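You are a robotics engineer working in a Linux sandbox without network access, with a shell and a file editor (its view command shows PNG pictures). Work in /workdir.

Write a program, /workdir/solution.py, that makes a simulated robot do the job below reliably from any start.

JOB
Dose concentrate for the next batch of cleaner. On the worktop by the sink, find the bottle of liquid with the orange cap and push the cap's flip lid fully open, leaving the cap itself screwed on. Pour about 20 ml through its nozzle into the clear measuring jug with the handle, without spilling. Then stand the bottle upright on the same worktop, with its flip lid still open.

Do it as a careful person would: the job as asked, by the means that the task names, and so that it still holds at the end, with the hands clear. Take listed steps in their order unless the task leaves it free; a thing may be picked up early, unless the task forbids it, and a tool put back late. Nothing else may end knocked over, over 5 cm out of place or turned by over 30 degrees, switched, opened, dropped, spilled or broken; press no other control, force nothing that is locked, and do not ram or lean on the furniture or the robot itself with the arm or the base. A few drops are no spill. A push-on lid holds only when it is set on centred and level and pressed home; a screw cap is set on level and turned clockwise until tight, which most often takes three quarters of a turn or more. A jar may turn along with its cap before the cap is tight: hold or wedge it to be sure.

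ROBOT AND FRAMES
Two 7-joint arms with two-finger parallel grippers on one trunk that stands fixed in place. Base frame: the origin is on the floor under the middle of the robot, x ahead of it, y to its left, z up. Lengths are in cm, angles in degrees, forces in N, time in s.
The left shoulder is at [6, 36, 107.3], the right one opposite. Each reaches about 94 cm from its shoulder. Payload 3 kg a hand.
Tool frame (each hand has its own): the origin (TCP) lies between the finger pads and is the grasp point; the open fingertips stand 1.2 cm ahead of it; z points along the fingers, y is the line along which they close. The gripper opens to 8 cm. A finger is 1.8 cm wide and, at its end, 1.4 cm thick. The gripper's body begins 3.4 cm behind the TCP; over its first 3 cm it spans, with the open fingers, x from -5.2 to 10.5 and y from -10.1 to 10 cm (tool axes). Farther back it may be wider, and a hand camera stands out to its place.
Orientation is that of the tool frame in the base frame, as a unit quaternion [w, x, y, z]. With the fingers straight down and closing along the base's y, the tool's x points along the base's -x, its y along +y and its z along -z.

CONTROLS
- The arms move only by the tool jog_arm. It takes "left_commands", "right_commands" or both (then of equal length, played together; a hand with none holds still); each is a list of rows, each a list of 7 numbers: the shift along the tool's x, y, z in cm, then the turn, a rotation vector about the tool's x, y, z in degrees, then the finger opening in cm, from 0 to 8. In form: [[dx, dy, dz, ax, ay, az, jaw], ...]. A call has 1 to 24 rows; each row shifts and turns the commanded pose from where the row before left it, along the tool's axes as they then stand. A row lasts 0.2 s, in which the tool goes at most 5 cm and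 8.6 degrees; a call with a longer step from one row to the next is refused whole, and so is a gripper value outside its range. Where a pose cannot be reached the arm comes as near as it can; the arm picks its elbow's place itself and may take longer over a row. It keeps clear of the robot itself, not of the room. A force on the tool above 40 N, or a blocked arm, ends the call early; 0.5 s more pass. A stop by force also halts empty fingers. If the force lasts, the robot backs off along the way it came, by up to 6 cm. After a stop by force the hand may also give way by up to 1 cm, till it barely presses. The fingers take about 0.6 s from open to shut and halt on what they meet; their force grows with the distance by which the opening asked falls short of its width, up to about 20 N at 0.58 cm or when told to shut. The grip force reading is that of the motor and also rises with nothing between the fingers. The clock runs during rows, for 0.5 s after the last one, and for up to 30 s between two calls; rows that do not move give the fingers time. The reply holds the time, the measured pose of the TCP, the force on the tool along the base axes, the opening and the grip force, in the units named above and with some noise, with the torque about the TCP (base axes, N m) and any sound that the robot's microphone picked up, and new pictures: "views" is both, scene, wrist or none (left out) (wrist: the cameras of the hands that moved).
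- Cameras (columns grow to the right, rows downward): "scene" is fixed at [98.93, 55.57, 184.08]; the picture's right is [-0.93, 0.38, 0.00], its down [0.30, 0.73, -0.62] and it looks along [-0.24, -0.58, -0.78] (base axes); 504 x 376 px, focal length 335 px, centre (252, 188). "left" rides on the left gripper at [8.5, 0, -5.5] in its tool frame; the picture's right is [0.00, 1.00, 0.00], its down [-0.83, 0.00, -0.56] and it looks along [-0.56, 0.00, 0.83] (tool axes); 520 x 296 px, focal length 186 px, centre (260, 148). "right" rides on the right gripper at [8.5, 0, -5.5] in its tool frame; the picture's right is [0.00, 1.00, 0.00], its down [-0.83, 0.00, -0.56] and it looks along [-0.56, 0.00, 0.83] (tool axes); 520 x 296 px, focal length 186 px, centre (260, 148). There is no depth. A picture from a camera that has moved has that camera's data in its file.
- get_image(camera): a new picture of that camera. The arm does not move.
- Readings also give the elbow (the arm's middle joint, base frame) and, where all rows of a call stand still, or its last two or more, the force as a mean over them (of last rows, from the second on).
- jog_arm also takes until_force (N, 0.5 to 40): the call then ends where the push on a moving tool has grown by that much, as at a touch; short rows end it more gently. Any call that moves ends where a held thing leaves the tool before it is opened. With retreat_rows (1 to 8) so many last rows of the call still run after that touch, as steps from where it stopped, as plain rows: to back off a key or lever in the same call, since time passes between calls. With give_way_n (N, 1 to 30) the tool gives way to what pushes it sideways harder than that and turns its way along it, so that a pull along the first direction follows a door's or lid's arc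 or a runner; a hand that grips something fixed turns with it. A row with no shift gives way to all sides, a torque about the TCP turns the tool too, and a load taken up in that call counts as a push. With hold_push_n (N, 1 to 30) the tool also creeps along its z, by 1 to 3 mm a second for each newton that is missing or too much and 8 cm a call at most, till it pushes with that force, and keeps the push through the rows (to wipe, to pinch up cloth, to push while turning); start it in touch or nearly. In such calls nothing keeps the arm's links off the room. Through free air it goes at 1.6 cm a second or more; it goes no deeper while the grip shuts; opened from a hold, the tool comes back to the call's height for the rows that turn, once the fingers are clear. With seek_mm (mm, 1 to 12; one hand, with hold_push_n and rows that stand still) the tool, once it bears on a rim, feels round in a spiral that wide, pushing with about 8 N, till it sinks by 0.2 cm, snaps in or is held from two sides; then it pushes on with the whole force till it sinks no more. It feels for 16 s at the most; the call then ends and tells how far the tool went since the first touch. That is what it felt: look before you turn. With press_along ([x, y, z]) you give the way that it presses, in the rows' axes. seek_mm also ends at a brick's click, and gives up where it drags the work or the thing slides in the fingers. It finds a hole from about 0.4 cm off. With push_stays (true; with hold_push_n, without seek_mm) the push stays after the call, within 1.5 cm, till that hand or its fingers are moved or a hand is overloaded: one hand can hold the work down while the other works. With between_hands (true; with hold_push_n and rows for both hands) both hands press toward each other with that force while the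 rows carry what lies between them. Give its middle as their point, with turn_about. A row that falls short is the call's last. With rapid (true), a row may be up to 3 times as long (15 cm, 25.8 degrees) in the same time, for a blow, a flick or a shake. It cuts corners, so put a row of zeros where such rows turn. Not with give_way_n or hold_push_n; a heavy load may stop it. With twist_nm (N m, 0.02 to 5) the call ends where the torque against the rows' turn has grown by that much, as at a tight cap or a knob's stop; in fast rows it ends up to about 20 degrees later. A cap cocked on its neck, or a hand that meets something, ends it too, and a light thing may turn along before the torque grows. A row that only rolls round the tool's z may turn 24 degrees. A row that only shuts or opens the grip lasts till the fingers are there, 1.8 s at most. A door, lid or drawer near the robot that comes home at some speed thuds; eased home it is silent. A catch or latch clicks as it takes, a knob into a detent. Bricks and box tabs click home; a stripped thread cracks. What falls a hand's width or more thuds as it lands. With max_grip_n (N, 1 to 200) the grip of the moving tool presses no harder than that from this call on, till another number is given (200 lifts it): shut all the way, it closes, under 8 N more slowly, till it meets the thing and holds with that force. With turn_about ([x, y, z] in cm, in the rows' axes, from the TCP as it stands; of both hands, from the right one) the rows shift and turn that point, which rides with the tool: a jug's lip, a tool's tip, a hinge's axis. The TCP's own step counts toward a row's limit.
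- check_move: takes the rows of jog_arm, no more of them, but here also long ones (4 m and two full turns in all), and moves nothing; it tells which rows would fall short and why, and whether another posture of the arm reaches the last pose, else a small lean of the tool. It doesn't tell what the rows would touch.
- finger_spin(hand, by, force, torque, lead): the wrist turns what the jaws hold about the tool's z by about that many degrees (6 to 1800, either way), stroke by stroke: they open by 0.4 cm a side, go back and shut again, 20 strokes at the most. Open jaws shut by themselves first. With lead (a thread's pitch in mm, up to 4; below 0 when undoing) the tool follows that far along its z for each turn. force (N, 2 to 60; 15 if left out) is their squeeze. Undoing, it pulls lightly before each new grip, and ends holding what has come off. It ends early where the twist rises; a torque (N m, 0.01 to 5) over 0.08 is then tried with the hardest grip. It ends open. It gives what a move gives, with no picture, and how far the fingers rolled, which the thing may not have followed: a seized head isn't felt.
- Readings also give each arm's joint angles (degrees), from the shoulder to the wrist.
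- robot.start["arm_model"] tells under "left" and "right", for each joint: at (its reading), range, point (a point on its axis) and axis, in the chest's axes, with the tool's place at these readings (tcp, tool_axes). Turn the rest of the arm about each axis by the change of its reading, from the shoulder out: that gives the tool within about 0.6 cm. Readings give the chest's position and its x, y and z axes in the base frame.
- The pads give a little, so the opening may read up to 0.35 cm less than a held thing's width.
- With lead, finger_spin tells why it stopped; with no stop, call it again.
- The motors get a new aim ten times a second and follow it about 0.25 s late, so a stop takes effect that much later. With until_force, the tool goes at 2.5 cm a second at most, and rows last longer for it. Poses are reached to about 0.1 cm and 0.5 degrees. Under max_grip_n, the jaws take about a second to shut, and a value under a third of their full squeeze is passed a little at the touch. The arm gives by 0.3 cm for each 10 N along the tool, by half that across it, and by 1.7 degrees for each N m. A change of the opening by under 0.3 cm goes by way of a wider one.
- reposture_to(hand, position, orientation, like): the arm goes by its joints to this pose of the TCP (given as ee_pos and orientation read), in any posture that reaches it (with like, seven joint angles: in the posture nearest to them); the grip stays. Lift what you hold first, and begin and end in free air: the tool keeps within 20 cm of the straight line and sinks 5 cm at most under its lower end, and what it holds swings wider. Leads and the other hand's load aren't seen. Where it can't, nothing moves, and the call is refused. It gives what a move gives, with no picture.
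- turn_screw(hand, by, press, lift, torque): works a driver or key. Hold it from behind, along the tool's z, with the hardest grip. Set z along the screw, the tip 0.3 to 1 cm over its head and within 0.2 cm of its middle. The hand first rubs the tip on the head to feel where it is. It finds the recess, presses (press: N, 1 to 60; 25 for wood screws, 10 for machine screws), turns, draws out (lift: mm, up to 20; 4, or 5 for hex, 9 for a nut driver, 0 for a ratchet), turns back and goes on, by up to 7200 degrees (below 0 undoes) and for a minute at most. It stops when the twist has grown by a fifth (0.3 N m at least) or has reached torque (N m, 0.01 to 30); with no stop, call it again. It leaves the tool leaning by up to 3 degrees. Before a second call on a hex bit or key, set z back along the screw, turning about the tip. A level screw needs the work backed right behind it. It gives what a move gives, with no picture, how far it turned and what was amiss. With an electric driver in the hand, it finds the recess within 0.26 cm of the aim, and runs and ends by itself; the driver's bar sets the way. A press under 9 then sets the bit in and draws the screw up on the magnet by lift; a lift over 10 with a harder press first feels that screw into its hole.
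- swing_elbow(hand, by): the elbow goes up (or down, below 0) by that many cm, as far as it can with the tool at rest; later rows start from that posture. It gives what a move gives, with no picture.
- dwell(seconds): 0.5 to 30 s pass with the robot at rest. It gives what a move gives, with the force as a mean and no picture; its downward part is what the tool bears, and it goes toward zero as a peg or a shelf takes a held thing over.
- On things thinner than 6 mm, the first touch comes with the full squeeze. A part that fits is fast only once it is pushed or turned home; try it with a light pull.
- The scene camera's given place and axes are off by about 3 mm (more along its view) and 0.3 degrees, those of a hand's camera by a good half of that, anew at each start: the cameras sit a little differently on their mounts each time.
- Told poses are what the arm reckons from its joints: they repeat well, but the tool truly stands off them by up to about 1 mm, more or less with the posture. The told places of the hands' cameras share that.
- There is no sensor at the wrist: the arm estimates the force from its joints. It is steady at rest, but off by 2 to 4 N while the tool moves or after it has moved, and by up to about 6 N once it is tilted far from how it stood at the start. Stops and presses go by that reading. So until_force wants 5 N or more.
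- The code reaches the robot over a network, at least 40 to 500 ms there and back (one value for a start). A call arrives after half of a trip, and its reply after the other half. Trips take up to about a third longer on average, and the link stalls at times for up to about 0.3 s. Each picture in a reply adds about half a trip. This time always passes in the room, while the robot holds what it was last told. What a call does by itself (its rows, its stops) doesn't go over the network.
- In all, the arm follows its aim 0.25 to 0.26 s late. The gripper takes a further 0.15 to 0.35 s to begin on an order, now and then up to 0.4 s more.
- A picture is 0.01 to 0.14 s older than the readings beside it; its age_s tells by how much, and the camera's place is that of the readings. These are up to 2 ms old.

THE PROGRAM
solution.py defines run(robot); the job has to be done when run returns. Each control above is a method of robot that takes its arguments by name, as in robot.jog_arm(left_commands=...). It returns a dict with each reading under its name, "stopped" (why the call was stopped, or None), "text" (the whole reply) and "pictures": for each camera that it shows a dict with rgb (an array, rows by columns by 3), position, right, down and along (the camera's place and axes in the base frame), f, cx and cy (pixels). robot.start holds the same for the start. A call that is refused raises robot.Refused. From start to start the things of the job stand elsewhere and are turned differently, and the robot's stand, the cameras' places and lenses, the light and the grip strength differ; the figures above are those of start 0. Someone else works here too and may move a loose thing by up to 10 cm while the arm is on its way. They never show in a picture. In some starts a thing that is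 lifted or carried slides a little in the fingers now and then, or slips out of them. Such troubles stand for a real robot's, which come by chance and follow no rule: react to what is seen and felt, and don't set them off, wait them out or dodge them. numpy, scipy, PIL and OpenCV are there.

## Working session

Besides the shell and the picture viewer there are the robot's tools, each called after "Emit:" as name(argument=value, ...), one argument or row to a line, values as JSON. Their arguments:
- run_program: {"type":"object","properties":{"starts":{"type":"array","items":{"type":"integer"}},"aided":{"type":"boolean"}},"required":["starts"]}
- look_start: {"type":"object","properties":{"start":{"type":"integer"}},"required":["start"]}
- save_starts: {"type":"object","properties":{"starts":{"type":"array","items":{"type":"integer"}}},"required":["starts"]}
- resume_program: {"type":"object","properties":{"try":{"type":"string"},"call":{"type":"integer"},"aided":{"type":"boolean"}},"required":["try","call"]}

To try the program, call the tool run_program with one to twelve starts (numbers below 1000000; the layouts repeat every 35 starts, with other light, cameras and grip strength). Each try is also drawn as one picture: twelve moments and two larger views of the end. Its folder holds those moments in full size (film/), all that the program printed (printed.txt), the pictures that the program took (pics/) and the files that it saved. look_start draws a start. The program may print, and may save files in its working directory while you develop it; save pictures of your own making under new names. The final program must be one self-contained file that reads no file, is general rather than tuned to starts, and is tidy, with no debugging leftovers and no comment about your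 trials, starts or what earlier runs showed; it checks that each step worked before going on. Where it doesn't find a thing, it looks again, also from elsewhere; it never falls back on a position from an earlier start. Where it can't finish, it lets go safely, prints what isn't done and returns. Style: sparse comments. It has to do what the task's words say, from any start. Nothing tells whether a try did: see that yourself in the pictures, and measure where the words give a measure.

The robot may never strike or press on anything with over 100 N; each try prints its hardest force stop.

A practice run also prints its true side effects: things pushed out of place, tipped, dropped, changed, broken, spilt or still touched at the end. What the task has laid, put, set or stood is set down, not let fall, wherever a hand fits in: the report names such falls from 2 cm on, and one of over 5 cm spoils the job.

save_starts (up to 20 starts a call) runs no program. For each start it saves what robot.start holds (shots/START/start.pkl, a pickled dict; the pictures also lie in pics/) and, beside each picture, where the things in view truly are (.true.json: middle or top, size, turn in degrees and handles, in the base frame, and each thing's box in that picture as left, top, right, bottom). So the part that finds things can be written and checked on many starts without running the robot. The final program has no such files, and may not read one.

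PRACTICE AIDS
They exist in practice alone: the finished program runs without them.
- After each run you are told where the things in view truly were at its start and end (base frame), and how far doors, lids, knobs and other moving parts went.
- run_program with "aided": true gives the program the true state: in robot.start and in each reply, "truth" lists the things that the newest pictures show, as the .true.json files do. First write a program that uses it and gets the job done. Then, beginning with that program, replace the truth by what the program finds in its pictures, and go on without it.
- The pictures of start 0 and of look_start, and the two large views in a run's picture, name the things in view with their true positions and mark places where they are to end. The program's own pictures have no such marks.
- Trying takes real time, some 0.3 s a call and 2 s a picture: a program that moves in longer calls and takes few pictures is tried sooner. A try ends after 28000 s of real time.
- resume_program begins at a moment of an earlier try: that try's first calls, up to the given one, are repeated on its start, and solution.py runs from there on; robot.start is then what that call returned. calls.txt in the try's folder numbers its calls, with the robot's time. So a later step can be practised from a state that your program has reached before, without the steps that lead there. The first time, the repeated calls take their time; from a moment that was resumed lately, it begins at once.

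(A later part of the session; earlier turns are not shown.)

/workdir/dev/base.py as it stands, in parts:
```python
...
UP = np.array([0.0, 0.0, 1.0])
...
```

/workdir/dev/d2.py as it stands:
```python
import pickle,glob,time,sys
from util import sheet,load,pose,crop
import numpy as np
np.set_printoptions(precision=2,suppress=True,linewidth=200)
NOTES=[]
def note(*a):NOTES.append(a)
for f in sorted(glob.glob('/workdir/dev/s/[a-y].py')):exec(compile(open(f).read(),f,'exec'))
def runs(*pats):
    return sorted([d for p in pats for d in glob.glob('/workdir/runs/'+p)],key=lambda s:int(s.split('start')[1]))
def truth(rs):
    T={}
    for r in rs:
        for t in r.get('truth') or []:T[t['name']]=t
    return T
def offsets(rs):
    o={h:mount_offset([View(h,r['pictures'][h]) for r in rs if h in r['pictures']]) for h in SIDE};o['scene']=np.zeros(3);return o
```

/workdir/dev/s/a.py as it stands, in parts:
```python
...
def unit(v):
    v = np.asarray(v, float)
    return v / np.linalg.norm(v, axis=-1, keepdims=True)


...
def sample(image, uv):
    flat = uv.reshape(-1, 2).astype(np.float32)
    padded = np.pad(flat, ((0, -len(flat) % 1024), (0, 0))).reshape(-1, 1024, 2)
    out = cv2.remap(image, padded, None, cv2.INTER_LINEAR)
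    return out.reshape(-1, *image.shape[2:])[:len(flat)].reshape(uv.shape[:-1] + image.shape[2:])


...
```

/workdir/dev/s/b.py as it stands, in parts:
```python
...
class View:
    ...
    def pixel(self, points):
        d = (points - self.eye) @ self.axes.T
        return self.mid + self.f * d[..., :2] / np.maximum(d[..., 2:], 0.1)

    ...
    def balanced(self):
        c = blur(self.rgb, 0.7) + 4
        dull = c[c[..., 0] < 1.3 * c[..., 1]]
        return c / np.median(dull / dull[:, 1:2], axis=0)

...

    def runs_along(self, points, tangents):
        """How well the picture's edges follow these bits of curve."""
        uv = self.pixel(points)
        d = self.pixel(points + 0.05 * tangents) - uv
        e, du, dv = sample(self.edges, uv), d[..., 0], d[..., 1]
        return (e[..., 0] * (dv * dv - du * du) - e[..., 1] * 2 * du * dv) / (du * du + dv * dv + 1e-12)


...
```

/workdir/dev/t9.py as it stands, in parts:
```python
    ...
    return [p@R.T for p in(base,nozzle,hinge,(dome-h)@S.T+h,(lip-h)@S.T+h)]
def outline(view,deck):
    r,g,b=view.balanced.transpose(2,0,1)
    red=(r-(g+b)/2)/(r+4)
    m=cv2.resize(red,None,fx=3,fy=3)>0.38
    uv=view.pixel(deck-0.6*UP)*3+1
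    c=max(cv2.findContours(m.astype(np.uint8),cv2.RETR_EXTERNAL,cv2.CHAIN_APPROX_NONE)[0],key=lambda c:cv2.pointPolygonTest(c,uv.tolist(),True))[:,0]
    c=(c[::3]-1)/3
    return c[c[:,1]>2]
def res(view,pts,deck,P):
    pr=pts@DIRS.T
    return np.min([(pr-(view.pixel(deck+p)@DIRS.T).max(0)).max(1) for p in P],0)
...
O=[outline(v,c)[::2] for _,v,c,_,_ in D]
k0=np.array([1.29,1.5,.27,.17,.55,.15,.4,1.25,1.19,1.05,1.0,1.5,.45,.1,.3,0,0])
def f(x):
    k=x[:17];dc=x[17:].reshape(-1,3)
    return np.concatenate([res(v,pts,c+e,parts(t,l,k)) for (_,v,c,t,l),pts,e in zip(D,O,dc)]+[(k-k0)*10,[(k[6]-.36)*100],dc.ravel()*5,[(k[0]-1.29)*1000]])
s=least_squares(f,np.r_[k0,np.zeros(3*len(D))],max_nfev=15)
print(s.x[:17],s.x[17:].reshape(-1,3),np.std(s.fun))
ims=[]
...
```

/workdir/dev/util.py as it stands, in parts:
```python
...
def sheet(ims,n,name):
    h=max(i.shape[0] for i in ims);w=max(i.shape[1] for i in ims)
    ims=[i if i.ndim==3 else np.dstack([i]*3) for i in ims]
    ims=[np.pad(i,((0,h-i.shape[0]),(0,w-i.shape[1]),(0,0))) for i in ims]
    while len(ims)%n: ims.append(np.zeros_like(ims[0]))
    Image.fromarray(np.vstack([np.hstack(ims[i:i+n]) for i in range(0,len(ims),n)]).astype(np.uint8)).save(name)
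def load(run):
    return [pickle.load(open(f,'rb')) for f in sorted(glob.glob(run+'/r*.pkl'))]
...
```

View /workdir/pics/m5.png

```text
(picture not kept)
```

```bash
cd /workdir/dev; cat > t10.py <<'E'
from d2 import *
ims=[]
for d,i in(('004_start0',8),('005_start0',10),('006_start0',4),('006_start0',5)):
    r=load('../runs/'+d)[i];v=View('right',r['pictures']['right'])
    r,g,b=v.balanced.transpose(2,0,1)
    red=(r-(g+b)/2)/(r+4)
    ims.append(cv2.applyColorMap(cv2.resize(np.clip(red[10:296,180:410]*400,0,255).astype(np.uint8),None,fx=1.6,fy=1.6),cv2.COLORMAP_JET)[...,::-1])
    print(red[100,214:232],red[76:100:2,240])
sheet(ims,4,'../pics/m6.png')
E
python t10.py
```

```text
[0.   0.03 0.12 0.32 0.5  0.6  0.63 0.63 0.65 0.67 0.67 0.65 0.64 0.63 0.63 0.62 0.61 0.6 ] [0.64 0.64 0.65 0.65 0.65 0.65 0.65 0.66 0.66 0.65 0.65 0.67]
[-0.01 -0.   -0.   -0.    0.    0.01  0.04  0.16  0.29  0.4   0.45  0.46  0.45  0.42  0.37  0.34  0.33  0.32] [-0.01 -0.01 -0.01  0.03  0.19  0.34  0.29  0.25  0.25  0.25  0.25  0.27]
[-0.01 -0.01 -0.01 -0.01 -0.    0.01  0.05  0.18  0.36  0.48  0.51  0.54  0.55  0.53  0.52  0.51  0.51  0.5 ] [-0.02 -0.01 -0.01  0.08  0.26  0.39  0.36  0.38  0.39  0.39  0.41  0.43]
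[-0.08 -0.08 -0.07 -0.02  0.04  0.18  0.35  0.43  0.52  0.59  0.59  0.57  0.57  0.56  0.55  0.55  0.54  0.54] [0.   0.01 0.02 0.11 0.35 0.49 0.53 0.54 0.56 0.56 0.56 0.56]
```

View /workdir/pics/m6.png

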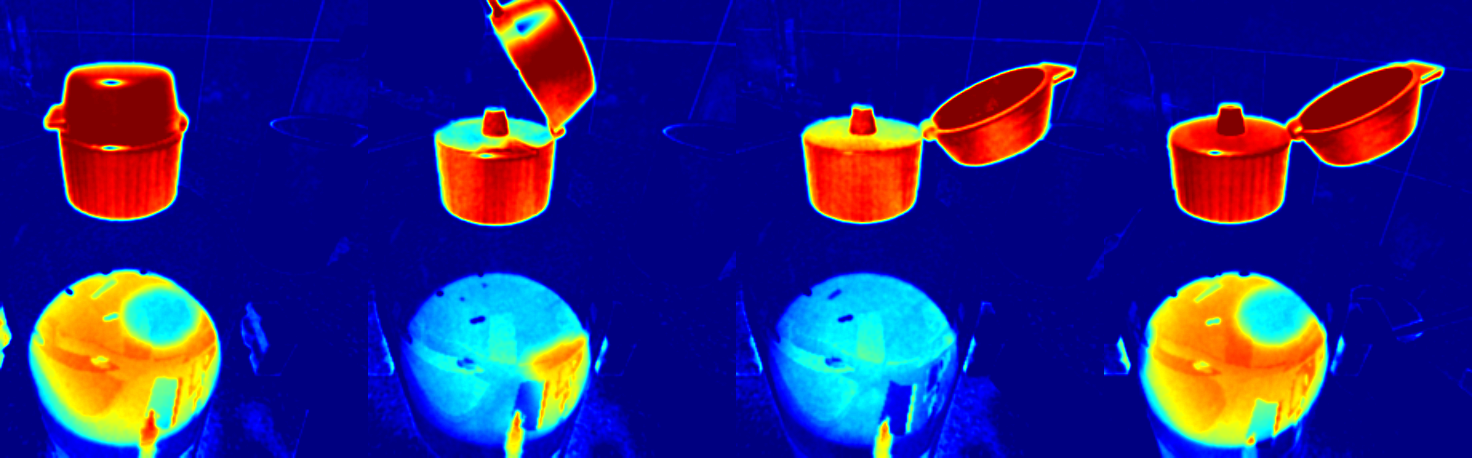

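```bash
cd /workdir/dev; python - <<'E'
s=open('s/b.py').read()
s=s.replace('''    def runs_along(''','''    def outline(self, point, least):
        """Subpixel outline of the reddish patch at this point."""
        r, g, b = self.balanced.transpose(2, 0, 1)
        red = r - (g + b) / 2
        found, _ = cv2.findContours((red > least * (r + 4)).astype(np.uint8), cv2.RETR_EXTERNAL, cv2.CHAIN_APPROX_NONE)
        uv = self.pixel(point).tolist()
        found = [c for c in found if len(c) > 40 and cv2.pointPolygonTest(c, uv, False) > 0]
        if not found:
            return np.zeros((0, 2))
        line = found[0][:, 0].astype(float)
        inward = (np.roll(line, -2, 0) - np.roll(line, 2, 0))[:, ::-1] * [1, -1]
        inward, steps = unit(inward + 1e-6), np.arange(-3, 3.6, 0.5)
        slope = np.diff(sample(red, line[:, None] + steps[:, None] * inward[:, None]))
        weight = np.maximum(slope - 0.5 * slope.max(1, keepdims=True), 1e-6)
        edge = line + inward * (weight @ (steps[1:] - 0.25) / weight.sum(1))[:, None]
        return edge[(np.abs(line - self.mid) < self.mid - 3).all(1)]

    def runs_along(''')
open('s/b.py','w').write(s)
s=open('t9.py').read()
a=s.index('def outline');b=s.index('def res(')
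s=s[:a]+'''def outline(view,deck):return view.outline(deck-.6*UP,.2)
'''+s[b:]
open('t9.py','w').write(s)
E
python t9.py
```

```text
[ 1.29  1.59  0.27  0.23  0.45  0.09  0.38  1.33  1.15  0.99  0.98  1.47  0.47  0.04  0.17  0.   -0.06] [[ 0.24  0.29  0.17]
 [ 0.13  0.14  0.15]
 [ 0.03  0.16  0.2 ]
 [ 0.15  0.1   0.19]
 [ 0.07  0.17  0.18]
 [ 0.13  0.06  0.17]
 [ 0.06  0.21  0.24]
 [ 0.12  0.09  0.2 ]
 [ 0.1   0.1   0.18]
 [ 0.1   0.12  0.15]
 [ 0.31  0.19 -0.01]
 [ 0.16  0.22  0.17]
 [ 0.16  0.24  0.12]] 1.9046535894428491
```

View /workdir/pics/m5.png

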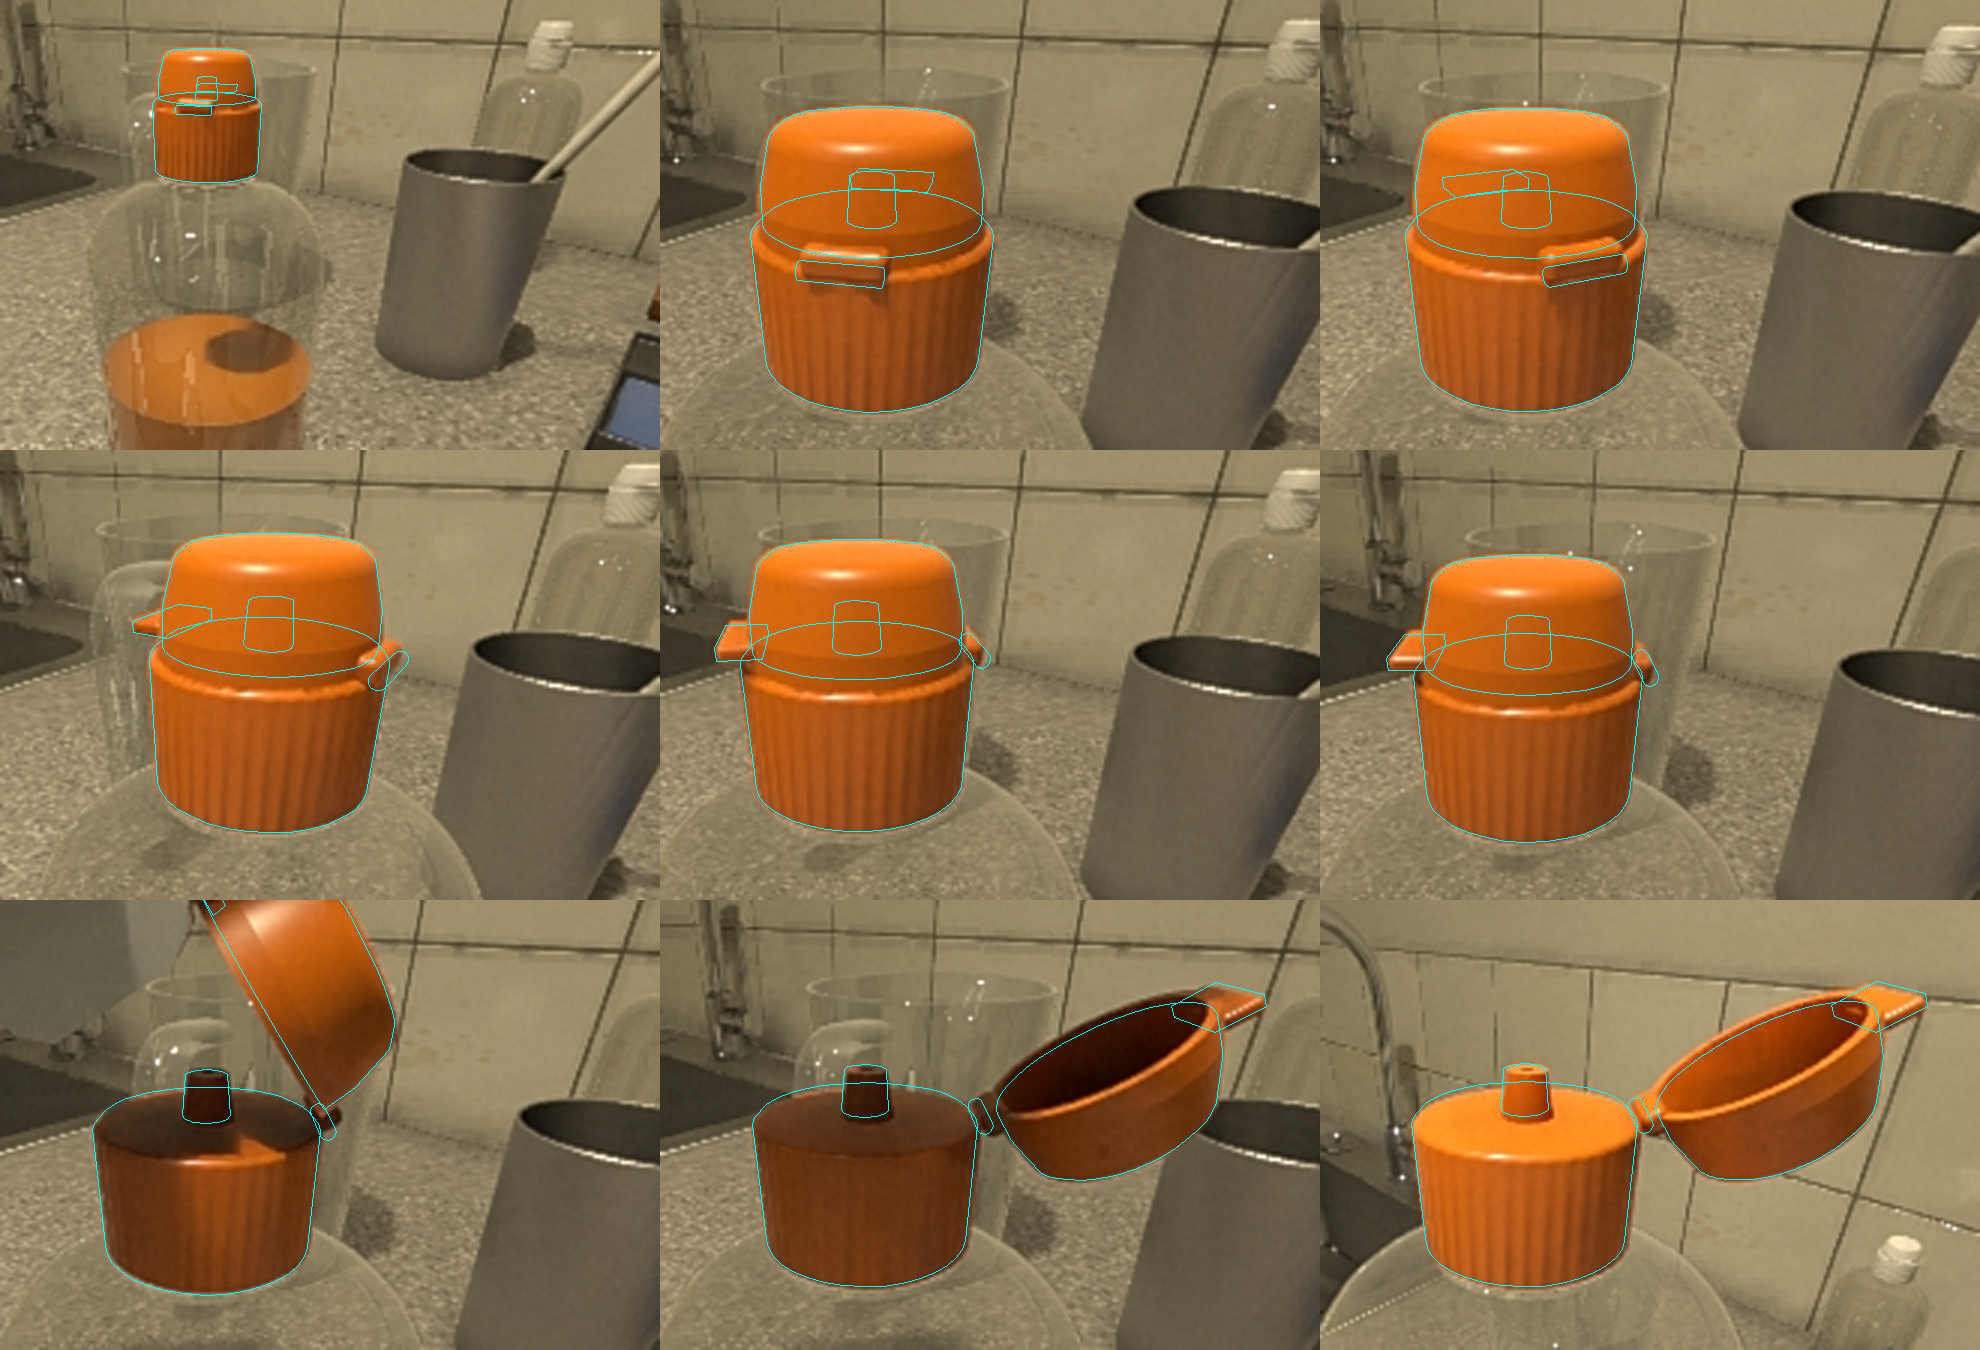

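```bash
cd /workdir/dev; sed -i "s/(k\[0\]-1.29)\*1000/(k[0]-1.255)*1000/; s/k0=np.array(\[1.29,1.5/k0=np.array([1.255,1.45/; s/max_nfev=15)/max_nfev=40,loss='soft_l1',f_scale=.3)/; s/np.std(s.fun)/np.median(np.abs(s.fun))/" t9.py; python t9.py
```

```text
[ 1.26  1.49  0.27  0.21  0.45  0.09  0.36  1.26  1.14  0.98  1.02  1.39  0.51  0.13  0.25 -0.    0.01] [[ 0.04  0.11  0.13]
 [ 0.03  0.06  0.13]
 [ 0.    0.03  0.18]
 [ 0.05  0.02  0.16]
 [ 0.04  0.04  0.16]
 [ 0.02 -0.    0.14]
 [ 0.02  0.08  0.21]
 [ 0.01 -0.01  0.17]
 [ 0.    0.    0.15]
 [-0.   -0.01  0.18]
 [ 0.02 -0.01  0.17]
 [ 0.02  0.04  0.19]
 [ 0.01  0.06  0.14]] 0.17248227530987492
```

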